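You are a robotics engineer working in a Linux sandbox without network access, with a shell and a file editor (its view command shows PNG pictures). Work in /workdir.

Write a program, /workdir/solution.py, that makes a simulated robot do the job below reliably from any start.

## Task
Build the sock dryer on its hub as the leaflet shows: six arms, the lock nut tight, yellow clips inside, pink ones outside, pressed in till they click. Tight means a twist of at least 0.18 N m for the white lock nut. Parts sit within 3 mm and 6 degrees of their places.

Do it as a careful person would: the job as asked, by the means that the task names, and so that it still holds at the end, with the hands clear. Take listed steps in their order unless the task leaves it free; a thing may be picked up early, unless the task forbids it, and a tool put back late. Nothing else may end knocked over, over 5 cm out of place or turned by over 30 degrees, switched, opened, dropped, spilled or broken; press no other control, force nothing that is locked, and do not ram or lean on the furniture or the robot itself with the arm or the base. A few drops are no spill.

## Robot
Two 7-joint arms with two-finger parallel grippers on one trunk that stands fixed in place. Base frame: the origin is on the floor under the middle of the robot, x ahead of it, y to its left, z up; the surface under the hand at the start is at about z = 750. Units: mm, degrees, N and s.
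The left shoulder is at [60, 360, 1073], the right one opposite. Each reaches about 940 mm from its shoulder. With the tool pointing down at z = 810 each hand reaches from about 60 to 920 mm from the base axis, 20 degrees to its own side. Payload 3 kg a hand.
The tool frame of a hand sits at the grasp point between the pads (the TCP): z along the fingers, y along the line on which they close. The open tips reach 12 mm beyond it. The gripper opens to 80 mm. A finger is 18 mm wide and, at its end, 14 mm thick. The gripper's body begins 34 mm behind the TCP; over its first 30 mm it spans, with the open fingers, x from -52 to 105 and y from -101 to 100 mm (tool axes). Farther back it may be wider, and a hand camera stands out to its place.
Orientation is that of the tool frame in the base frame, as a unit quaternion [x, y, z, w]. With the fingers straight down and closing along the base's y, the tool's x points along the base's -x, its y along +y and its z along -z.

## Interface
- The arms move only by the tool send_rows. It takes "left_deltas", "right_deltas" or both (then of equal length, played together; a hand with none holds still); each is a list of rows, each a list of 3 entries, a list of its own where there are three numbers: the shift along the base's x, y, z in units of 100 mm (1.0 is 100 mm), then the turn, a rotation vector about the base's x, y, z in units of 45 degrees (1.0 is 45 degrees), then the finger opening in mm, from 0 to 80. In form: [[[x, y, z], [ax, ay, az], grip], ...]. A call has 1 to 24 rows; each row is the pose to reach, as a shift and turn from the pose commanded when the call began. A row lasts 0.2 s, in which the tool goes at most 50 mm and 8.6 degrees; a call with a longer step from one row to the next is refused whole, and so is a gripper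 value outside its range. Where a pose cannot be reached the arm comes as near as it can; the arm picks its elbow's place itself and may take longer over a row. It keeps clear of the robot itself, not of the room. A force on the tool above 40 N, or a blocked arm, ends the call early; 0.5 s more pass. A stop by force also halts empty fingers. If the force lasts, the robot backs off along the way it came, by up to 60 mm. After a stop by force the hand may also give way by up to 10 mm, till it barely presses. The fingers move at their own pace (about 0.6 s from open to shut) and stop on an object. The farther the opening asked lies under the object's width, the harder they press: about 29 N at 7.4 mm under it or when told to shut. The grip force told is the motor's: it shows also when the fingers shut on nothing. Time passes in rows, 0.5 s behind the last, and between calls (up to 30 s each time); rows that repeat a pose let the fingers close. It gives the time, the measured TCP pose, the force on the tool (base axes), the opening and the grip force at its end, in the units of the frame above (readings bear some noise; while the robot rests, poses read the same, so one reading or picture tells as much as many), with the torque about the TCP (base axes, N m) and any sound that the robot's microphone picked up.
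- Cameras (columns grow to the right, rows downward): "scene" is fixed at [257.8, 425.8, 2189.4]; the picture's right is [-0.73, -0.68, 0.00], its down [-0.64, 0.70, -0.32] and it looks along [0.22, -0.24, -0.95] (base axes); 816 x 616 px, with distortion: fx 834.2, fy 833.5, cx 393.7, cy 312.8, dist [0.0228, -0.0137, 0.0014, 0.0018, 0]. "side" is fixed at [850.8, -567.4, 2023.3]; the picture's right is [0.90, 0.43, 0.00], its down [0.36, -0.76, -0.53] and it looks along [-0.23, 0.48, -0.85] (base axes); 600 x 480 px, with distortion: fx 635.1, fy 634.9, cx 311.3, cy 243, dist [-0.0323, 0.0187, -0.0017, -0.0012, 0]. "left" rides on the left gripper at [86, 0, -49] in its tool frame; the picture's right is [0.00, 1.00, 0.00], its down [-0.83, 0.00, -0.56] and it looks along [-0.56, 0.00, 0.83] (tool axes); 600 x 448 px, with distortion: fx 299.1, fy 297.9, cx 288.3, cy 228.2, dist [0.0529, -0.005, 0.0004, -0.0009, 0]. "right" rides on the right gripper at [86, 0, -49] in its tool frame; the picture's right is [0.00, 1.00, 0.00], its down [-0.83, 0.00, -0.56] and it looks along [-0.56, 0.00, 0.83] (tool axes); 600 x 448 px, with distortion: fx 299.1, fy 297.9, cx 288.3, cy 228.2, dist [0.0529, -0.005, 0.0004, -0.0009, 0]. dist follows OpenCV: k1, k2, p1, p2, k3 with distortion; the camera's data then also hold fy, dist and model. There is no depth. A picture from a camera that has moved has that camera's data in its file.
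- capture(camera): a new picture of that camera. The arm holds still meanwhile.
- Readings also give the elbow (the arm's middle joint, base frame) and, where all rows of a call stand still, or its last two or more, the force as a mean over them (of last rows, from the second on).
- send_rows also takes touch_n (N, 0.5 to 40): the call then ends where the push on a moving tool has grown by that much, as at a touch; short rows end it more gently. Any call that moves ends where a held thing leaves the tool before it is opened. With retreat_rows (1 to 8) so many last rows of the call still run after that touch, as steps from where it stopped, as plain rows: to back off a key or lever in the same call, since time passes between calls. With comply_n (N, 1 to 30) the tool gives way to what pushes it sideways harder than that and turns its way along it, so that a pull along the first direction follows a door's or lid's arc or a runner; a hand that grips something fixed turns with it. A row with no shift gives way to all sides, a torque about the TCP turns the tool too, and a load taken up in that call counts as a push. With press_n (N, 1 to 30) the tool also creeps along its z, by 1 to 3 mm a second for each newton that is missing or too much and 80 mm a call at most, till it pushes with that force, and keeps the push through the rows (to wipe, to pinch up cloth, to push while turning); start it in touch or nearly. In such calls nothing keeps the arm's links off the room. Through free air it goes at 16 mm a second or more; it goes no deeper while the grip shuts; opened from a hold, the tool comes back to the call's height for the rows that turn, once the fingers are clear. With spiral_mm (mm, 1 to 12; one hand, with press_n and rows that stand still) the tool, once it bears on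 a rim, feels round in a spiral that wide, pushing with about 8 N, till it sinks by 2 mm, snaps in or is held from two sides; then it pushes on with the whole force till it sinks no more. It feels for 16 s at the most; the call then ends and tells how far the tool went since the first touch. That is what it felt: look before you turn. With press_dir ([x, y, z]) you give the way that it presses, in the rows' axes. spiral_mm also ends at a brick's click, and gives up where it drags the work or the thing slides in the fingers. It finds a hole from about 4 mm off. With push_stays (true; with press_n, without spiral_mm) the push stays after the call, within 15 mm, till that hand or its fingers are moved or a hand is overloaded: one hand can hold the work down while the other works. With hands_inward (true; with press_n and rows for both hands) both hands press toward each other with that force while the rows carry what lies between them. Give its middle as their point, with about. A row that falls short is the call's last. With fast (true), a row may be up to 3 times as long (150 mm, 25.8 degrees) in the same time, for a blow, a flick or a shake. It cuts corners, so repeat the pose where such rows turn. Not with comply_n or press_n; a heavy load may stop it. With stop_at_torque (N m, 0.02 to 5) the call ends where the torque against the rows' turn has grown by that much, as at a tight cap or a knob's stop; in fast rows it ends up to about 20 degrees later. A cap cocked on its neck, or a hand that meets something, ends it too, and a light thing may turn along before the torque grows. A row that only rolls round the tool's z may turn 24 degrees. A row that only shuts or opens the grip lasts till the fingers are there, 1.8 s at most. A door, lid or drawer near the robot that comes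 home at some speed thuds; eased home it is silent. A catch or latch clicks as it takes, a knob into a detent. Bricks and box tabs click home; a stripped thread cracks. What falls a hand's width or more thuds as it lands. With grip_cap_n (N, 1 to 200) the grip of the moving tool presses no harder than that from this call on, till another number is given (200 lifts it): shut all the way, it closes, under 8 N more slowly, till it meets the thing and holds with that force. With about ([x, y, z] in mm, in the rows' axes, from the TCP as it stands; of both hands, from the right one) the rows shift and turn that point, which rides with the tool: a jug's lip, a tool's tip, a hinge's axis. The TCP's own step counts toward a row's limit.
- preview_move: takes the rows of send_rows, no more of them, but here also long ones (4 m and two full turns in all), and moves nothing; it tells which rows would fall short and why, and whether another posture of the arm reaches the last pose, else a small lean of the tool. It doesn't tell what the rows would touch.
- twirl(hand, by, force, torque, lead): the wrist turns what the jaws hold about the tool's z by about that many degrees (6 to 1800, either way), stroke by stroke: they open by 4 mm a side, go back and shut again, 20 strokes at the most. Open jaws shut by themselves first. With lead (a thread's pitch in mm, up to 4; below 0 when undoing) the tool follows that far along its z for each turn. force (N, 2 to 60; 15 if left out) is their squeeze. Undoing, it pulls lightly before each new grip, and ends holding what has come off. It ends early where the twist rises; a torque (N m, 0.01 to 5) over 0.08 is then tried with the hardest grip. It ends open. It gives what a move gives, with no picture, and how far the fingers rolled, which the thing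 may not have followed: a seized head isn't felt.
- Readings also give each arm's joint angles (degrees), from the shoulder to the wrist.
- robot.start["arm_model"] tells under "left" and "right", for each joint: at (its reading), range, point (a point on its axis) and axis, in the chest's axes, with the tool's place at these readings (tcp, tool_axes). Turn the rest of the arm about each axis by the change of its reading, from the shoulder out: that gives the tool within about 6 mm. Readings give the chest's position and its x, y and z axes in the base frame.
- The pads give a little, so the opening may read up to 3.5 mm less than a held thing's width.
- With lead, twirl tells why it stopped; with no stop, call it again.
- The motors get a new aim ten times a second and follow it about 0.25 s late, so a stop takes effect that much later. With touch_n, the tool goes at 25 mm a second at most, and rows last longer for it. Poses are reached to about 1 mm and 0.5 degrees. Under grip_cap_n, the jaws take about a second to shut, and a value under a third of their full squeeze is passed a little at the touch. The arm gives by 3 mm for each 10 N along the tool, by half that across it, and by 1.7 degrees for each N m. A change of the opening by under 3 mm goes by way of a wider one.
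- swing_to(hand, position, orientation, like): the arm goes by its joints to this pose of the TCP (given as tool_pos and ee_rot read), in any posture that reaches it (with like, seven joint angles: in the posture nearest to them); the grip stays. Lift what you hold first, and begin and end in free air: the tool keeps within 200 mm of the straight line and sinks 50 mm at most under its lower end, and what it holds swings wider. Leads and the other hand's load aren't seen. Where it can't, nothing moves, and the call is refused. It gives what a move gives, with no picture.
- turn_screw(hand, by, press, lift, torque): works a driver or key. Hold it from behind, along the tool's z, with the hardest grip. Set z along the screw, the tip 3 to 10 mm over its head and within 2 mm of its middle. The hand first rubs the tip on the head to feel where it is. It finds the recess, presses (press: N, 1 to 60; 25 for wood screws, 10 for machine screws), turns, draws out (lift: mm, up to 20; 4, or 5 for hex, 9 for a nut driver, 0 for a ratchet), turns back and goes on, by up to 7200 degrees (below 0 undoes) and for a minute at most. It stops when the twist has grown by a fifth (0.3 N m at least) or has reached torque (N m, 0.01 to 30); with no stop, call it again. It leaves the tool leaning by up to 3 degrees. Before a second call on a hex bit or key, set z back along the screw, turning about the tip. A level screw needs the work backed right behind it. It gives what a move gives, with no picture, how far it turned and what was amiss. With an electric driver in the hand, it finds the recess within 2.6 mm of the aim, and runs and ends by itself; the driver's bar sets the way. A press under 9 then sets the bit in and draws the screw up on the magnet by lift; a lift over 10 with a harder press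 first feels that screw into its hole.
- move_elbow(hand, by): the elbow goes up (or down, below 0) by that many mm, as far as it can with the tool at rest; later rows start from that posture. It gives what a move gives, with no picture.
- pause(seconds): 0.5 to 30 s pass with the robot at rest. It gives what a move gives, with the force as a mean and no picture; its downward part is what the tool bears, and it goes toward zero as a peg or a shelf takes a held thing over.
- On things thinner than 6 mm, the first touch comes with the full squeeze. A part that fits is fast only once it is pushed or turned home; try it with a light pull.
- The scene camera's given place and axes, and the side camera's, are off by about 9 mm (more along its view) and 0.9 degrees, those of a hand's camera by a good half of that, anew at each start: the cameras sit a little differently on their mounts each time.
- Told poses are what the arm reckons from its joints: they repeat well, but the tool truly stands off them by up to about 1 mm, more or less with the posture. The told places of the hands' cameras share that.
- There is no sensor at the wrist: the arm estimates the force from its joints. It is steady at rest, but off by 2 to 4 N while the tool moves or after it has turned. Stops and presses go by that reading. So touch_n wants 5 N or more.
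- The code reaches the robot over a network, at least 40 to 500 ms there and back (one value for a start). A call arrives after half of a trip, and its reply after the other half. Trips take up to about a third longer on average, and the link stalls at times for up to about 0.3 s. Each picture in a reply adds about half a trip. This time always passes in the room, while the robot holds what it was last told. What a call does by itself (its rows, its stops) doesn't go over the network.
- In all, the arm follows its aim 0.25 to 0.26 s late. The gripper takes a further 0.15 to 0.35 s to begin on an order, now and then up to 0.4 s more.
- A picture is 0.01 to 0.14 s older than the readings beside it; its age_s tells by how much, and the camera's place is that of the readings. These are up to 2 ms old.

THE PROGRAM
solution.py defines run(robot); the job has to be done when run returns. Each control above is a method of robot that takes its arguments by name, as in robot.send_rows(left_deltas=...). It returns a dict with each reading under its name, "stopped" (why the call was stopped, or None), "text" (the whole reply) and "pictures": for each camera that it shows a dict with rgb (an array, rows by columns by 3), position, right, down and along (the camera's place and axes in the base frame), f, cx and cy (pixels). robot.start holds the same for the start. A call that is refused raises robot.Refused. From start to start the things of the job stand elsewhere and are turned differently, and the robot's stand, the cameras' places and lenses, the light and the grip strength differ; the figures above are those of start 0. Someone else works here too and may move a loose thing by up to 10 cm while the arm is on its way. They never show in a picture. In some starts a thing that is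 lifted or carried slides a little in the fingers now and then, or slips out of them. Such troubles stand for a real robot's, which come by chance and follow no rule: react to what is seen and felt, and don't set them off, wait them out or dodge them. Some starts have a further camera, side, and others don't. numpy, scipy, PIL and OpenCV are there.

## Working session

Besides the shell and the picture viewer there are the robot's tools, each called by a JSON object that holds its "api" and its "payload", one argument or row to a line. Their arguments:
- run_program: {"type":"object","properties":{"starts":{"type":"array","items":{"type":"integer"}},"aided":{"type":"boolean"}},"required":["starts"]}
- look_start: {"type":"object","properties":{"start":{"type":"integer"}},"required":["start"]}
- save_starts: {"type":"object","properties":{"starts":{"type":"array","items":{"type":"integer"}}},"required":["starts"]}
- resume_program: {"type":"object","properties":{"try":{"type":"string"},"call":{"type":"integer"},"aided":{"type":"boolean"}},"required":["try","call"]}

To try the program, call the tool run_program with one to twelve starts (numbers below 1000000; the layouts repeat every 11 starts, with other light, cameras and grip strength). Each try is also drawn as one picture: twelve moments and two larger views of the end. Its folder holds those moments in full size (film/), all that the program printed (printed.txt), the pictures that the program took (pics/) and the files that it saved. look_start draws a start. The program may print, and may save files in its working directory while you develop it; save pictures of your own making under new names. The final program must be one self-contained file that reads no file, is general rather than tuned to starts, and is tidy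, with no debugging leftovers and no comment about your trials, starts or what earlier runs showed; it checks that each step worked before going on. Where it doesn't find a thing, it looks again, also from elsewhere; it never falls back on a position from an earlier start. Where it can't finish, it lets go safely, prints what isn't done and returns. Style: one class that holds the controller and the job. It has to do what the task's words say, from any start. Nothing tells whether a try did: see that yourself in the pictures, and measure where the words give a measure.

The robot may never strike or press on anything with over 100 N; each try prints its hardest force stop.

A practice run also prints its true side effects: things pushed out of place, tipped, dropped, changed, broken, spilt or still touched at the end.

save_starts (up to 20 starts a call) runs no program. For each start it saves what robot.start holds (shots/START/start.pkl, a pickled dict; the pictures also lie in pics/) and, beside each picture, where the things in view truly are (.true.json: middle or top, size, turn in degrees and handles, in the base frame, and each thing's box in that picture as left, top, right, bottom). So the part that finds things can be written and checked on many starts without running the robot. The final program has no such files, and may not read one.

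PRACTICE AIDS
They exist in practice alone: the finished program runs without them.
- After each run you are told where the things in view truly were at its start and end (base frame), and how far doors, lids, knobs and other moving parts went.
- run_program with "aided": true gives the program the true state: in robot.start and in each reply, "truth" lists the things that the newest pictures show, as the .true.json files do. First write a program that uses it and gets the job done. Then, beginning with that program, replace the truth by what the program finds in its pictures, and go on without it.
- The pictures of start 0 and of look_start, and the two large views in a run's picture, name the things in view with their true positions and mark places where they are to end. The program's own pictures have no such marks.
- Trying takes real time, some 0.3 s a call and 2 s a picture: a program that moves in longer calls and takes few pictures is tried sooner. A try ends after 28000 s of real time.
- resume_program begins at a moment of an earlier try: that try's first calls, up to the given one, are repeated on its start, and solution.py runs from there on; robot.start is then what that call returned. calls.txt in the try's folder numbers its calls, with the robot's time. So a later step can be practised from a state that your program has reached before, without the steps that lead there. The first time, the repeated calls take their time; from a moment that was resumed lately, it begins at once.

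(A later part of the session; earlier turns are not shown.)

```bash
cd /workdir && head -c 29000 src/e_job.py
```

```text
# ---------------------------------------------------------------- the controller and the job

class SockDryerJob:
    """Drives the two hands, keeps track of the parts and builds the dryer.

    A step that does not work out raises RuntimeError; the job then frees the hands and plans anew."""

    def __init__(self, robot):
        self.robot, self.reading, self.heard = robot, robot.start, ""
        self.jig = self.hub = self.leaflet = self.latest = None
        self.hands, self.parts, self.leads, self.mishaps, self.rack_holes = [], [], [], [], []
        self.seats = make_seats()
        for name, side in HANDS.items():
            hand = SimpleNamespace(name=name, chain=make_chain(robot.start, name), grip=80.0, load=None, casts=[],
                                   rest=shift(270, 460 * side, FREE_Z + 160) @ DOWN, parked=False,
                                   offset=np.zeros(3), bias=np.zeros(3), mount=np.eye(4), calibrated=False)
            hand.aim = self.tool(hand)
            hand.camera = inverse(hand.aim) @ make_shot(robot.start["pictures"][name]).told
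            self.hands.append(hand)

    # ------------------------------------------------------------ moving

    def call(self, control, **arguments):
        try:
            self.reading = getattr(self.robot, control)(**arguments)
        except self.robot.Refused as refusal:
            raise RuntimeError(f"{control} was refused: {refusal}") from refusal
        self.heard += str(self.reading.get("heard", ""))

    def tool(self, hand):
        pose = shift(*self.reading[hand.name + "_tool_pos"] + hand.offset)
        pose[:3, :3] = Rotation.from_quat(self.reading[hand.name + "_ee_rot"]).as_matrix()
        return pose

    def force(self, hand):
        return np.array(self.reading[hand.name + "_ft_force"])

    def opening(self, hand):
        return self.reading[hand.name + "_opening"]

    def joints(self, hand):
        return np.array(self.reading[hand.name + "_joint angles"])

    def move(self, hand, *steps, pace=45.0, **options):
        """Plays steps, each a pose to go straight to or an opening. Tells whether it got to the end."""
        rows, pose, grip = [], hand.aim, hand.grip
        for step in steps:
            if np.ndim(step):
                rows += [(between(pose, step, share), grip) for share in shares(*gap(pose, step), pace)]
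                pose = step
            else:
                grip = float(step)
                rows.append((pose, grip))
        for first in range(0, len(rows), 24):
            deltas = [[((pose - hand.aim)[:3, 3] / 100).tolist(), (to_vector(pose @ inverse(hand.aim))[3:] / 45).tolist(),
                       grip] for pose, grip in rows[first:first + 24]]
            self.call("send_rows", **{hand.name + "_deltas": deltas}, **options)
            hand.aim, hand.grip = rows[first:first + 24][-1]
            if self.reading["stopped"] or "out of reach" in self.reading["text"]:
                self.take_stock(hand)
                return False
        return True

    def take_stock(self, hand):
        """Takes the hand as it now stands for the start of the next rows."""
        hand.aim = self.tool(hand)
        squeezing = self.reading[hand.name + "_finger_force"] > 5
        hand.grip = 0.0 if squeezing else float(np.clip(self.opening(hand), 0, 80))

    def travel(self, hand, target, grip=None):
        """Goes to a pose by the lowest way that is clear, the other hand out of the way."""
        if target is not hand.rest:
            self.park(*(other for other in self.hands if other is not hand))
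        hand.parked, hand.grip = False, hand.grip if grip is None else float(grip)
        change = postures(hand.chain, [target], 0)[0][0] - self.joints(hand)
        yaw = np.sign(hand.chain.axes[0, 2]) * (change[0] + change[2] - change[6])
        yaw += wrap(heading(target) - heading(hand.aim) - yaw)
        angle = 1.02 * np.hypot(yaw, 1.3 * gap(turn("z", yaw) @ hand.aim, target)[1])
        cloud, width = self.obstacles(hand.load), max(hand.grip, self.opening(hand))
        for height in np.arange(min(hand.aim[2, 3], target[2, 3], FREE_Z), FREE_Z + 20, 15):
            start, end = (shift(z=max(height - pose[2, 3], 0)) @ pose for pose in (hand.aim, target))
            path = [within_reach(hand.chain, between(start, end, share, yaw))
                    for share in (0, *shares(gap(start, end)[0], angle, 44))]
            if self.leaflet is None or all(self.room(pose, width, cloud, hand.load) > 16 for pose in path):
                break
        path = [hand.aim] + path[int(height <= hand.aim[2, 3]):] + [target]
        arrived = self.move(hand, *path[1:])
        self.check_load(hand)
        if not arrived and max(gap(hand.aim, target)) > 3:
            reason = self.reading["stopped"] or "out of reach"
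            self.mishaps.append((hand.name, target))
            passed = path[:max(1, np.argmin([sum(gap(hand.aim, pose)) for pose in path]))]
            self.move(hand, *passed[:-4:-1])
            raise RuntimeError(f"the {hand.name} hand did not get through: {reason}")
        self.raise_elbow(hand)

    def raise_elbow(self, hand):
        """Undoes the sideways drift of the elbow, which the plans take to be up."""
        joints = np.vstack([postures(hand.chain, [hand.aim], 0)[0], self.joints(hand)])
        best, elbow = forward(hand.chain, joints)[2][:, 3]
        if np.linalg.norm(best - elbow) > 120 and best[2] > elbow[2] + 10:
            self.log("elbow", hand.name, joints.round().tolist(), best - elbow)  #DEV
            self.call("move_elbow", hand=hand.name, by=float(best[2] - elbow[2]))
            self.log("  now", self.joints(hand), np.array(gap(hand.aim, self.tool(hand))))  #DEV

    def park(self, *hands):
        for hand in hands:
            if not hand.parked:
                self.travel(hand, hand.rest)
                hand.parked = True

    def check_load(self, hand):
        """Notices from the fingers that what they held is gone."""
        part = hand.load
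        if part and self.opening(hand) < part.width - 8:
            hand.load = None
            self.forget(part, hand.aim[:3, 3])
            raise RuntimeError(f"a {part.kind.name} slipped out of the {hand.name} hand")

    # ------------------------------------------------------------ keeping clear

    def obstacles(self, *but):
        """Points all over the stand, the leaflet, the parts and the racks under standing clips."""
        clouds, left_out = [np.zeros((1, 3))], {id(part) for part in but}
        if self.leaflet is not None:
            clouds += [apply(self.jig, JIG.cloud), apply(self.leaflet, LEAFLET.cloud)]
        for part in self.parts:
            if id(part) not in left_out:
                clouds.append(apply(part.pose, part.kind.shape.cloud))
                if self.support(part.kind, part.pose) == TABLE_Z + RACK_TOP:
                    clouds.append(apply(part.pose, patch(20, 0, 8)))
        return np.vstack(clouds)

    def headroom(self, points):
        """How far each point lies off the bench, the stand with its legs, and the leaflet."""
        x, y, z = np.moveaxis(apply(inverse(self.jig), points), -1, 0)
        out, faces = np.hypot(x, y) - JIG_RADIUS, LEAFLET.planes[0]
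        leaflet = (apply(inverse(self.leaflet), points) @ faces[:, :3].T + faces[:, 3]).max(-1)
        return np.min([z + JIG_HEIGHT, np.max([out, z, -JIG_THICKNESS - z], 0), np.maximum(out + 16, z), leaflet - 10], 0)

    def room(self, pose, opening, cloud, load=None):
        """How near the hand at this pose, or its load, comes to anything; 30 stands for far."""
        least = 30.0
        bodies = [(pose, hand_boxes(opening))] + ([(pose @ load.hold, load.kind.shape.boxes)] if load else [])
        for frame, boxes in bodies:
            local = (cloud - frame[:3, 3]) @ frame[:3, :3]
            near = np.all((local > boxes.min((0, 1)) - 20) & (local < boxes.max((0, 1)) + 20), 1)
            over = self.headroom(apply(frame, box_corners(boxes))).min(1)
            if frame is pose:
                over[:6] += 8  # fingertips are meant to come close to what a part lies on
            least = min(least, box_distance(local[near], boxes), over.min())
        return least

    def effort(self, hand, poses, ways, openings, cloud, spare=1.0):
        """What it costs to come in to each pose along its way (infinite if it cannot be done), and the joints."""
        joints, reached = postures(hand.chain, poses, spare)
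        centres = limb_centres(hand.chain, joints)
        limbs = np.minimum(cKDTree(cloud).query(centres, distance_upper_bound=100)[0], self.headroom(centres)).min(1)
        other = self.hands[hand is self.hands[0]]
        ends = np.concatenate([centres[:, :1], np.array(poses)[:, None, :3, 3]], 1)
        apart = np.min([np.linalg.norm((ends - point)[..., :2], axis=2).min(1)
                        for point in (other.rest[:3, 3], other.chain.points[0])], 0)
        costs = (0.4 * np.maximum(65 - joints[:, 3], 0) + 0.3 * np.maximum(np.abs(joints[:, 4]) - 50, 0)
                 + 0.3 * np.maximum(np.abs(joints[:, 6] + 35) - 100, 0) + np.maximum(LIMB_RADIUS + 15 - limbs, 0)
                 + 0.2 * np.maximum(400 - apart, 0))
        costs[~reached | (limbs < LIMB_RADIUS) | (apart < 310)] = np.inf
        for name, pose in self.mishaps:
            unlike = np.abs(np.array(poses) - pose) * [1, 1, 1, 0.01]
            costs += 45 * (name == hand.name) * (unlike.max((1, 2)) < 0.15)
        for k in np.flatnonzero(np.isfinite(costs)):
            offsets = list(np.linspace(np.zeros(3), ways[k], 1 + int(np.linalg.norm(ways[k]) / 12)))
            offsets += [ways[k] + (0, 0, up) for up in (18, 36, 54) if poses[k][2, 3] + up < self.jig[2, 3] + 20]
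            room = 30.0
            while offsets and room >= 2 * spare:
                room = min(room, self.room(shift(*offsets.pop(0)) @ poses[k], openings[k], cloud))
            costs[k] += 4 * max(8 - room, 0) if room >= 2 * spare else np.inf
        return costs, joints

    # ------------------------------------------------------------ looking

    def snap(self, hand):
        """A picture from the hand at rest in free air; its camera's pose also tells the tool's best."""
        shot = make_shot(self.robot.capture(camera=hand.name)["pictures"][hand.name])
        self.place_shot(hand, shot)
        on_wood = False
        if hand.calibrated:
            hand.aim = shot.tool
            shot.stand, shot.leaflet = shadow(shot, STAND, self.jig), shadow(shot, LEAFLET, self.leaflet)
            on_wood = cv2.erode(shot.stand, np.ones((9, 9), np.uint8)) > 0
        hand.casts.append(colour_cast(shot))
        add_masks(shot, [np.median(each[np.isfinite(each)]) if np.isfinite(each).any() else 0.0
                         for each in np.transpose(hand.casts)], on_wood)
        fingers = SimpleNamespace(solids=box_corners(hand_boxes(self.opening(hand) + 4)[:6]))
        shot.hidden = shot.fingers = silhouette(shot, fingers, shot.tool, 2 if hand.calibrated else 25)
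        self.latest = shot
        return shot

    @staticmethod
    def place_shot(hand, shot):
        told = shift(*hand.offset - hand.bias) @ shot.told
        shot.pose, shot.tool = told @ hand.mount, told @ inverse(hand.camera)

    def views(self, hand, point, distance, pitches=(-20, 0, 15), rolls=(0,)):
        """Costs, joints and tool poses of the views of a point that the hand can take, the best first."""
        ahead = shift(*-apply(hand.camera, (0, 0, distance)))
        leans = list(product(range(0, 360, 30), pitches, rolls))
        poses = [shift(*point) @ turn("z", yaw) @ DOWN @ turn("y", pitch) @ turn("x", roll) @ ahead
                 for yaw, pitch, roll in leans]
        cloud = self.obstacles()
        costs, joints = self.effort(hand, poses, np.zeros((len(poses), 3)), [80] * len(poses), cloud)
        costs += 0.1 * np.abs(joints - self.joints(hand))[:, 6] + 0.3 * np.abs(leans)[:, 1:].sum(1) + 10 * hand.parked
        return [(costs[k], joints[k], poses[k]) for k in np.argsort(costs)
                if np.isfinite(costs[k]) and self.room(poses[k], 80, cloud) > 20]

    # ------------------------------------------------------------ finding the hub

    def find_jig(self):
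        """Looks from high up at the likeliest places of the round stand till one shows the hub."""
        shots = []
        for picture in self.robot.start["pictures"].values():
            shot = make_shot(picture)
            add_masks(shot, np.nan_to_num(colour_cast(shot)))
            shots.append(shot)
        places = stand_places(shots) + list(box((650, 450), (0, 250, -250), [TABLE_Z + JIG_HEIGHT]))
        for place in places:
            hand = self.hands[int(place[1] > 0)]
            for _ in range(2):
                facing = turn("z", bearing(place - hand.chain.points[0]) / 2)
                pose = shift(*place[:2], FREE_Z) @ facing @ shift(-70) @ DOWN
                self.travel(hand, within_reach(hand.chain, pose), 80)
                shot = self.snap(hand)
                nearer = stand_places([shot])
                jig = find_hub(shot, nearer[0] if nearer else place, 60)
                if jig is not None:
                    self.jig = shift(*jig[:2, 3], TABLE_Z + JIG_HEIGHT) @ turn("z", bearing(jig[:, 0]))
                    shot.pose = self.jig @ inverse(jig) @ shot.pose
                    self.leaflet = find_leaflet([shot, shot] + shots, self.jig)[0]
                    return hand
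                if not nearer:
                    break
                place = nearer[0]
        raise RuntimeError("the hub was not found")

    def calibrate(self, hand):
        """Views the hub from several sides to find both it and how the camera truly sits on the hand."""
        views = [view for view in self.views(hand, apply(self.jig, (0, 0, 10)), 195, (-22, 0, 20), (-18, 0, 18))
                 if abs(view[1][6] + 30) < 105]
        chosen = views[:1]
        while 0 < len(chosen) < 4:
            chosen.append(max(views, key=lambda view: min(
                gap(view[2], other[2])[1] + 2 * angle_between(view[2][:3, 2], other[2][:3, 2]) for other in chosen)))
        shots, tools, found = [], [], []
        for _, _, pose in sorted(chosen, key=lambda view: view[1][6]):
            self.travel(hand, pose, 80)
            shot = self.snap(hand)
            jig = find_hub(shot, self.jig[:3, 3], 25)
            if jig is not None:
                jig = jig @ turn("z", 60 * round((bearing(self.jig[:, 0]) - bearing(jig[:, 0])) / 60))
                shots.append(shot)
                tools.append(self.tool(hand))
                found.append(match_edges(shot, JIG, jig, 2))
        if len(shots) < 3:
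            raise RuntimeError(f"the {hand.name} camera does not see the hub well")
        hand.camera, hand.bias = told_mount(tools, [shot.told for shot in shots])
        hand.mount, jig = true_mount(found, shift(*-hand.bias), self.jig)
        if not any(other.calibrated for other in self.hands):
            self.jig = self.hub = shift(z=self.jig[2, 3] - jig[2, 3]) @ jig
        hand.offset, hand.calibrated = (self.jig - jig)[:3, 3], True
        self.log("calibrated", hand.name, len(shots), to_vector(hand.camera), hand.bias, to_vector(hand.mount), to_vector(jig), hand.offset)  #DEV
        for shot in shots:
            self.place_shot(hand, shot)
        return shots

    # ------------------------------------------------------------ finding the parts

    def loose(self, kind=None):
        return [part for part in self.parts
                if part.seat is None and part.hold is None and (kind is None or part.kind is kind)]

    def missing(self, kind):
        return kind.count - sum(part.kind is kind for part in self.parts)

    def forget(self, part, place):
        """Takes a part off the list and notes where to look for it."""
        self.parts = [other for other in self.parts if other is not part]
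        if part.seat:
            part.seat.part = None
        self.leads.append(np.r_[place[:2], self.floor(place)])

    def floor(self, point):
        on_stand = np.linalg.norm(point[:2] - self.jig[:2, 3]) < JIG_RADIUS and point[2] > self.jig[2, 3] - 5
        return TABLE_Z + JIG_HEIGHT * on_stand

    def cover(self, shot, shape, pose, but=None):
        """Marks in a picture what stands in front of a shape at this pose."""
        eye, points = shot.pose[:3, 3], apply(pose, shape.cloud)
        shot.hidden = shot.fingers | (shot.stand if points[:, 2].mean() < self.jig[2, 3] else 0)
        things = [(part.kind.shape, part.pose) for part in self.parts if part is not but]
        for other, place in things + ([] if shape is HUB else [(HUB, self.hub)]):
            if np.linalg.norm(np.cross(place[:3, 3] - eye, unit(points - eye)), axis=1).min() < 70:
                local = apply(inverse(place), eye), apply(inverse(place), points)
                depths = [entry(faces, *local) for faces in other.planes]
                front = [corners for corners, depth in zip(other.solids, depths)
                         if (depth < 0.99).sum() > 0.5 * np.isfinite(depth).sum()]
                if front:
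                    shot.hidden = shot.hidden | silhouette(shot, SimpleNamespace(solids=front), place, 2)

    def notice(self, shot):
        """Brings the list of loose parts in line with a picture."""
        eye = shot.pose[:3, 3]
        for part in sorted(self.loose(), key=lambda part: np.linalg.norm(part.pose[:3, 3] - eye)):
            kind, middle = part.kind, apply(part.pose, part.kind.middle)
            distance = np.linalg.norm(middle - eye)
            if distance > SIGHT or angle_between(middle - eye, shot.pose[:3, 2]) > 50:
                continue
            self.cover(shot, kind.shape, part.pose, part)
            in_view, coloured, _ = coverage(shot, kind.shape, part.pose, kind.colour)
            if in_view < 0.6 or (distance > 1.15 * part.seen_from and coloured > 0.75):
                continue
            pose, score = refit(shot, kind, [part.pose @ turn("z", yaw) for yaw in kind.yaws], FLAT)
            if score < 0.55 or gap(pose, part.pose)[0] > 5: self.log("   again", kind.name, to_vector(pose).round(), "score", score, "view", in_view, "d", round(distance), "moved", np.array(gap(pose, part.pose)))  #DEV
            if score > 0.5:
                part.pose, part.seen_from = pose, distance
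            elif distance < 1.15 * part.seen_from or coloured < 0.4:
                self.forget(part, middle)
        for kind in KINDS.values():
            if self.missing(kind):
                self.discover(shot, kind)

    def discover(self, shot, kind):
        """Adds the parts of a kind that the picture shows and that are not yet known."""
        unexplained = (shot.masks[kind.colour] > 0).astype(np.uint8)
        for part in self.parts:
            unexplained &= 1 - silhouette(shot, part.kind.shape, part.pose, 3)

        def fresh(pose, share):
            middle = apply(pose, kind.middle)
            if (angle_between(shot.pose[:3, 3] - middle, (0, 0, 1)) > 62
                    or cv2.mean(unexplained, silhouette(shot, kind.shape, pose))[0] < 0.6 * share
                    or any(np.linalg.norm(apply(part.pose, part.kind.middle) - middle) < 14 for part in self.parts)):
                return False
            self.cover(shot, kind.shape, pose)
            return self.missing(kind) and coverage(shot, kind.shape, pose, kind.colour)[0] > share

        def accept(pose, score):
            if fresh(pose, 0.65):
                distance = np.linalg.norm(pose[:3, 3] - shot.pose[:3, 3])
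                self.parts.append(SimpleNamespace(kind=kind, pose=pose, seat=None, hold=None, seen_from=distance))
                unexplained[silhouette(shot, kind.shape, pose, 1) > 0] = 0
                self.log("   found", kind.name, to_vector(pose).round(), "score", score, "d", round(distance))  #DEV

        doubtful = []
        for floor, elsewhere in ((TABLE_Z, shot.stand | shot.leaflet), (self.jig[2, 3], 1 - shot.stand))[:2 - bool(kind.stands)]:
            shot.hidden = shot.fingers | silhouette(shot, HUB, self.hub, 2) | elsewhere
            for guesses in list(guess_poses(shot, kind, floor, unexplained & (1 - shot.hidden))):
                if fresh(guesses[0], 0.5):
                    pose, score = refit(shot, kind, guesses, FLAT)
                    if score > 0.7:
                        accept(pose, score)
                    elif score > 0.58:
                        doubtful.append((pose, score))
        for pose, score in sorted(doubtful, key=lambda find: -find[1]):
            accept(pose, score)

    def look(self, point, distance=340):
        """Takes a look at a point, from a side not yet tried and not across the stand's edge."""
        out = point[:2] - self.jig[:2, 3]
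        nearest = apply(inverse(self.jig), [point - np.r_[unit(out) * max(np.linalg.norm(out) - JIG_RADIUS - 8, 0), -8]])
        views = [(cost, hand, pose) for hand in self.hands if hand.calibrated
                 for cost, _, pose in self.views(hand, point, distance)
                 if not blocked(STAND, (inverse(self.jig) @ pose @ hand.camera)[:3, 3], nearest, 1.0)[0]]
        if views:
            _, hand, pose = min(views, key=lambda view: view[0])
            self.mishaps.append((hand.name, pose))
            self.travel(hand, pose, 80)
            self.notice(self.snap(hand))

    def around(self, radius, angles):
        return [self.jig[:3, 3] + apply(turn("z", angle), (radius, 0, -JIG_HEIGHT)) for angle in angles]

    def search(self, kinds, everywhere):
        """Looks about till every part of these kinds is known: where one was lost, then all round the stand."""
        def places():
            while self.leads:
                lead = self.leads.pop()
                self.leads = [other for other in self.leads if np.linalg.norm(other - lead) > 80]
                yield lead
            if everywhere:
                yield from self.around(270, (-155, -110, -65, -20, 20, 65, 110, 155))
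                yield self.jig[:3, 3]
                yield from self.around(470, (125, 95, 65, -65, -95, -125))

        for place in places():
            if not any(self.missing(kind) for kind in kinds):
                break
            self.log("look", place.round(), [self.missing(kind) for kind in KINDS.values()])  #DEV
            self.look(place)

    # ------------------------------------------------------------ planning

    def support(self, kind, pose):
        """The height of what a loose part rests on."""
        in_rack = kind.stands and pose[2, 2] > 0.95 and abs(pose[2, 3] - TABLE_Z - kind.stands) < 3
        return TABLE_Z + kind.stands if in_rack else self.floor(apply(pose, kind.middle))

    def way_out(self, kind, grasp):
        """The shift that takes a gripped part up, and out from under the stand's edge."""
        points = apply(shift(*grasp.way) @ grasp.pose @ grasp.hold, kind.shape.cloud) - self.jig[:3, 3]
        inmost = points[np.linalg.norm(points[:, :2], axis=1).argmin(), :2]
        short = max(JIG_RADIUS + 8 - np.linalg.norm(inmost), 0) * (grasp.pose[2, 3] < self.jig[2, 3])
        return grasp.way + np.r_[unit(inmost) * short, 0]

    def picks(self, part, seating, plain=False, spare=1.0):
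        """The grasps of a part that a hand can make, each with its hand and cost, the cheapest first."""
        options = [grasp for grasp in grasps(part.kind, part.pose, self.support(part.kind, part.pose), plain)
                   if grasp.seats or not seating]
        others = self.obstacles(part)
        cloud, picks = np.vstack([others, apply(part.pose, part.kind.shape.cloud)]), []
        for hand in self.hands if options else []:
            poses, ways, openings = zip(*[(each.pose, each.way, each.opening) for each in options])
            for cost, angles, grasp in zip(*self.effort(hand, poses, ways, openings, cloud, spare), options):
                if np.isfinite(cost):
                    out, load = self.way_out(part.kind, grasp), SimpleNamespace(kind=part.kind, hold=grasp.hold)
                    lifts = [(0, 0, 6)] * bool(grasp.skew) + [out] * bool(np.any(out != grasp.way))
                    if all(self.room(shift(*lift) @ grasp.pose, grasp.site.width, others, load) > 2 for lift in lifts):
                        picks.append(SimpleNamespace(hand=hand, part=part, grasp=grasp, wrist=angles[6], out=out,
                                                     cost=cost + grasp.cost + 8 * hand.parked))
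        return sorted(picks, key=lambda pick: pick.cost)

    def carries(self, picks, goals, spare=1.0):
        """Every way to bring a part from one of its picks to one of the goals, the cheapest first."""
        plans, cloud = [], self.obstacles(*(pick.part for pick in picks))
        for hand in self.hands:
            options, index, poses, openings, spots = [], {}, [], [], []
            for pick, goal in product([pick for pick in picks if pick.hand is hand], goals):
                for yaw in goal.kind.alike:
                    pose = goal.pose @ turn("z", yaw) @ inverse(pick.grasp.hold)
                    if pose[2, 2] < -0.6:
                        number = index.setdefault(tuple((pose * [25, 25, 25, 0.5]).round().ravel()), len(poses))
                        options.append((pick, goal, yaw, number))
                        if number == len(poses):
                            poses.append(pose)
                            openings.append(pick.grasp.site.width + 12)
                            spots.append(goal.pose[:3, 3])
            if poses:
                ways = np.tile([0, 0, 30.0], (len(poses), 1))
                costs, joints = self.effort(hand, poses, ways, openings, cloud, spare)
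                eyes = (shift(z=goals[0].kind.hover) @ poses @ hand.camera)[:, :3, 3]
                sight = cKDTree(cloud).query(np.linspace(spots, eyes, 24)[8:], distance_upper_bound=9)[0].min(0)
                costs += 25 * (sight < 5)
                plans += [SimpleNamespace(pick=pick, goal=goal, yaw=yaw, effort=costs[number] + pick.grasp.cost,
                                          cost=pick.cost + costs[number] + goal.cost
                                          + 0.03 * abs(joints[number, 6] - pick.wrist))
                          for pick, goal, yaw, number in options if np.isfinite(costs[number])]
        return sorted(plans, key=lambda plan: plan.cost)

    def rests(self, kind, seats):
        """Free places where a part can be set down, to be gripped anew and mounted from there."""
        if kind.stands:
            poses = self.rack_holes
        else:
            poses = [self.jig @ turn("z", angle) @ shift(120) @ turn("z", yaw)
                     for angle, yaw in product(range(30, 360, 60), kind.yaws)]
        others = np.vstack([apply(part.pose, part.kind.shape.cloud) for part in self.parts])
        for pose in poses:
            if box_distance(apply(inverse(pose), others), kind.shape.boxes) > 6:
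                onward = self.carries(self.picks(SimpleNamespace(kind=kind, pose=pose), True, plain=True), seats)
                if onward:
                    yield SimpleNamespace(kind=kind, pose=pose, final=False, cost=onward[0].cost + DETOUR)

    def plan(self, kind, spare=1.0):
        """The next part of a kind to move: straight to a seat, the hardest seat first, or else to a rest."""
        parts, seats = self.loose(kind), self.open_seats(kind)
        table = []
        for part in parts:
            direct = self.carries(self.picks(part, True, True, spare), seats, spare)
            if not direct or direct[0].cost > DETOUR / 2:
                direct = self.carries(self.picks(part, True, False, spare)[:40], seats, spare) or direct
            table.append([next((plan for plan in direct if plan.goal is seat), None) for seat in seats])
        pairs = zip(*linear_sum_assignment([[plan.cost if plan else 400 for plan in row] for row in table]))
        plans = [table[row][column] for row, column in pairs if table[row][column]]
        easy = [plan for plan in plans if plan.cost < 1.5 * DETOUR]
        if easy:
            return min(easy, key=lambda plan: plan.cost - 2 * plan.effort)
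        rests = list(self.rests(kind, seats))
        for part in parts:
            plans += self.carries(self.picks(part, False, False, spare)[:30], rests, spare)[:1]
        if plans:
            return min(plans, key=lambda plan: plan.cost)
        if spare == 1:
            return self.plan(kind, 0.3)
        raise RuntimeError(f"no {kind.name} can be brought to its place")

    def seat_pose(self, seat):
        pose = (seat.base.part.pose if seat.base else self.hub) @ seat.local
        return swung(pose, -NUT_DRAG) if seat.kind is KINDS["arm"] else pose

    def open_seats(self, kind):
        seats = [seat for seat in self.seats if seat.kind is kind and not seat.part]
        for seat in seats:
            seat.pose = self.seat_pose(seat)
        return seats

    # -----------
```

```bash
cd /workdir && tail -c +29001 src/e_job.py
```

```text
------------------------------------------------- handling the parts

    def pick_up(self, pick):
        """Checks the part from close by, grips and lifts it. False if it is no longer where it was."""
        hand, part, grasp = pick.hand, pick.part, pick.grasp
        planned = part.pose
        self.travel(hand, shift(*grasp.way) @ grasp.pose, grasp.opening)
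        part.seen_from = np.inf
        self.notice(self.snap(hand))
        part.pose = min((part.pose @ turn("z", yaw) for yaw in part.kind.alike), key=lambda pose: gap(pose, planned)[1])
        if part.kind is KINDS["nut"]:
            part.pose[:3, :3] = planned[:3, :3]
        pose = part.pose @ inverse(planned) @ grasp.pose
        self.log("  hover", to_vector(inverse(grasp.pose) @ pose), "d", part.seen_from, "known", any(other is part for other in self.parts))  #DEV
        if not any(other is part for other in self.parts) or np.any(np.array(gap(pose, grasp.pose)) > (6, 10)):
            return False
        if not self.move(hand, shift(*0.6 * grasp.way) @ pose, pose, pose, 0, pace=10, touch_n=9):
            self.mishaps.append((hand.name, pose))
            self.move(hand, grasp.opening, shift(*grasp.way) @ pose)
            raise RuntimeError(f"the fingers met something on the way to a {part.kind.name}")
        self.log("  grip", self.opening(hand), self.reading[hand.name + "_finger_force"], self.force(hand), to_vector(inverse(pose) @ self.tool(hand)))  #DEV
        if not -4.5 < self.opening(hand) - grasp.site.width < 3:
            self.mishaps.append((hand.name, pose))
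            self.move(hand, grasp.opening, shift(*grasp.way) @ pose)
            raise RuntimeError(f"a {part.kind.name} was not gripped as planned")
        if self.support(part.kind, part.pose) == TABLE_Z + RACK_TOP:
            self.rack_holes.append(part.pose)
        hand.load, part.hold, part.width = part, grasp.hold, grasp.site.width
        way = grasp.way
        if part.pose[2, 3] < self.jig[2, 3] - 20:
            out = apply(part.pose, part.kind.shape.cloud)[:, :2] + way[:2] - self.jig[:2, 3]
            way = way + np.r_[unit(out.mean(0)) * max(JIG_RADIUS + 10 - np.linalg.norm(out, axis=1).min(), 0), 0]
        self.move(hand, shift(*0.35 * grasp.way) @ pose, shift(*way) @ pose, pace=15)
        self.check_load(hand)
        return True

    def see_load(self, hand, shot):
        """Finds how the part truly sits between the fingers."""
        part, frame = hand.load, shot.tool @ PAD
        shot.hidden = shot.fingers
        spread = (2, 0.3, 2, 0.3, 4, 8 if part.kind is KINDS["arm"] and part.width > 16 else 0.3)
        pose, score = refit(shot, part.kind, [shot.tool @ part.hold], spread, frame, coarse=())
        if score < 0.7:
            slides = [np.eye(4), shift(z=6)] + [turn(axis, angle) for axis, angle in product("yz", (-12, 12))]
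            guesses = [frame @ slide @ inverse(PAD) @ part.hold for slide in slides[:6 if spread[5] > 1 else 4]]
            wider = refit(shot, part.kind, guesses, spread, frame, coarse=(16, 8, 4))
            pose, score = wider if wider[1] > score + 0.03 else (pose, score)
        self.log("  load", to_vector(inverse(frame) @ pose @ inverse(part.hold) @ PAD), "score", score)  #DEV
        if score > 0.4:
            part.hold = inverse(shot.tool) @ pose
        part.pose = shot.tool @ part.hold

    def see_goal(self, shot, goal):
        """Where the picture shows a seat: on the hub, or in the hole of an arm."""
        if not goal.final:
            return goal.pose
        shape, pose = (goal.base.kind.shape, goal.base.pose) if goal.base else (HUB, self.jig)
        shot.hidden = shot.fingers | (silhouette(shot, HUB, self.jig, 3) if goal.base else 0)
        for part in self.parts:
            if part is not goal.base and part.pose[2, 3] > self.jig[2, 3] - 5:
                shot.hidden = shot.hidden | silhouette(shot, part.kind.shape, part.pose, 3)
        spread = (1, 1, 0.01, 0.01, 0.01, 1 if goal.base else 0.1)
        seen, agreement = fit([shot], shape, pose, pose, spread, fine=(5, 3, 2))
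        self.log("  goal", to_vector(inverse(pose) @ seen)[[0, 1, 5]], "score", agreement)  #DEV
        return seen @ inverse(pose) @ goal.pose if agreement > 0.55 and gap(seen, pose)[0] < 4 else goal.pose

    def put_down(self, hand, goal, yaw):
        """Carries the load over its goal, lines the two up by eye and lowers it till it sits."""
        part = hand.load
        above, place = shift(z=part.kind.hover), goal.pose
        for _ in range(4):
            self.travel(hand, above @ place @ turn("z", yaw) @ inverse(part.hold))
            shot, idle = self.snap(hand), self.force(hand)
            self.see_load(hand, shot)
            place = self.see_goal(shot, goal)
            target = place @ turn("z", yaw) @ inverse(part.hold)
            if np.any(np.array(gap(above @ target, hand.aim)) > (4, 3)):
                continue
            self.heard = ""
            if self.insert(hand, above @ target, target, goal, idle):
                part.pose = place @ turn("z", yaw)
                return idle
            self.move(hand, above @ target, pace=8)
            self.check_load(hand)
        self.mishaps.append((hand.name, target))
        raise RuntimeError(f"a {part.kind.name} did not go into its place")

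    def insert(self, hand, start, target, goal, idle):
        """Lowers the load by touch, feeling for the hole if it lands on the rim. True if it went home."""
        def height():
            self.check_load(hand)
            self.log("  insert", (self.tool(hand) - target)[:3, 3], "F", self.force(hand) - idle, self.heard)  #DEV
            return self.tool(hand)[2, 3] - target[2, 3]

        if goal.final and goal.kind is KINDS["nut"]:
            self.move(hand, start, shift(z=-10) @ target, pace=2, touch_n=6)
            return height() < 2
        self.move(hand, start, shift(z=-3 if goal.final else -0.5) @ target, pace=2.5, touch_n=11)
        if height() > 2.2 and (goal.final or goal.kind.stands):
            self.move(hand, hand.aim, hand.aim, press_n=12, spiral_mm=4, press_dir=[0, 0, -1])
            self.take_stock(hand)
            return height() < 2.2 or "snap" in self.heard
        return True

    def let_go(self, hand, idle):
        """Takes the push off the part, opens and draws the fingers up."""
        part, hand.load = hand.load, None
        eased = shift(z=0.3 * max((self.force(hand) - idle)[2], 0)) @ hand.aim
        self.move(hand, eased, part.width + 12, shift(z=36) @ eased, pace=18)
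        part.hold = None

    def confirm(self, hand, part, goal):
        """Checks by eye that a part let go of sits on its seat."""
        shot = self.snap(hand)
        self.cover(shot, apply(part.pose, part.kind.middle), part)
        pose, score = refit(shot, part.kind, [part.pose], (1, 1, 0.01, 0.01, 0.01, 2), coarse=(5,))
        distance, angle = gap(pose, part.pose)
        self.log("  confirm", to_vector(inverse(part.pose) @ pose)[[0, 1, 5]], "score", score)  #DEV
        if score < 0.4 or distance > 3.5 or angle > 6:
            self.forget(part, part.pose[:3, 3])
            raise RuntimeError(f"a {part.kind.name} does not sit in its place")
        part.seat = goal
        if part.kind is KINDS["arm"]:
            part.pose = pose
            for name, along in HOLE_AT.items():
                self.add_seat(KINDS[name], pose @ shift(along, 0, ARM_TOP), part)

    def tighten(self, hand):
        """Screws the nut, which is held on the stud, down till it is tight."""
        nut, hand.load = hand.load, None
        nut.hold, nut.pose = None, self.jig @ shift(z=ROOT_TOP)
        for _ in range(10):
            self.call("twirl", hand=hand.name, by=360, lead=THREAD_LEAD, torque=NUT_TORQUE)
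            self.take_stock(hand)
            self.log("  twirl", self.tool(hand)[:3, 3], self.opening(hand), self.force(hand), self.reading[hand.name + "_wrist_torque"], self.joints(hand))  #DEV
            self.robot.capture(camera=hand.name)  #DEV
            if self.reading["stopped"] or "tight" in self.reading["text"] or "rose" in self.reading["text"] or self.tool(hand)[2, 3] < self.jig[2, 3] + ROOT_TOP + 16:
                break
        self.move(hand, 56, shift(z=36) @ hand.aim, pace=18)

    def mount_one(self, kind):
        self.search(kind)
        if not self.loose(kind):
            raise RuntimeError(f"no further {kind.name} was found")
        plan = self.plan(kind)
        hand, part = plan.pick.hand, plan.pick.part
        self.log("PLAN", kind.name, hand.name, part.pose[:2, 3].round(), "->", plan.goal.pose[:2, 3].round(), "seat" if plan.goal.final else "REST", "site", plan.pick.grasp.site.point, "lean", round(angle_between(plan.pick.grasp.pose[:3, 2], (0, 0, -1))), "skew", plan.pick.grasp.skew, "cost", round(plan.pick.cost), round(plan.cost))  #DEV
        if not self.pick_up(plan.pick):
            return
        idle = self.put_down(hand, plan.goal, plan.yaw)
        if plan.goal.final and kind is KINDS["nut"]:
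            self.tighten(hand)
        else:
            self.let_go(hand, idle)
        if plan.goal.final:
            self.confirm(hand, part, plan.goal)

    def prepare(self):
        """Finds the hub, calibrates both cameras on it and surveys the bench."""
        first, shots = self.find_jig(), []
        for hand in sorted(self.hands, key=lambda hand: hand is not first):
            shots += self.calibrate(hand)
            for place in self.around(290, HANDS[hand.name] * np.array([110, 55])):
                self.look(place)
                shots.append(self.latest)
        self.leaflet = find_leaflet(shots, self.jig)[0]
        self.log("jig", to_vector(self.jig), "leaflet", to_vector(self.leaflet))  #DEV
        for angle in range(0, 360, 60):
            self.add_seat(KINDS["arm"], self.jig @ turn("z", angle) @ shift(ARM_RADIUS))
        self.add_seat(KINDS["nut"], self.jig @ shift(z=STUD_TOP))
        self.search(*KINDS.values())

    def build(self):
        self.prepare()
        for kind in KINDS.values():
            for _ in range(2 * kind.count + 4):
                if not self.open_seats(kind):
                    break
                try:
                    self.mount_one(kind)
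                except RuntimeError as trouble:
                    print(f"Trouble: {trouble}.")
                    if any(hand.load for hand in self.hands):
                        return
        self.park(*self.hands)


def run(robot):
    SockDryerJob(robot).build()
```

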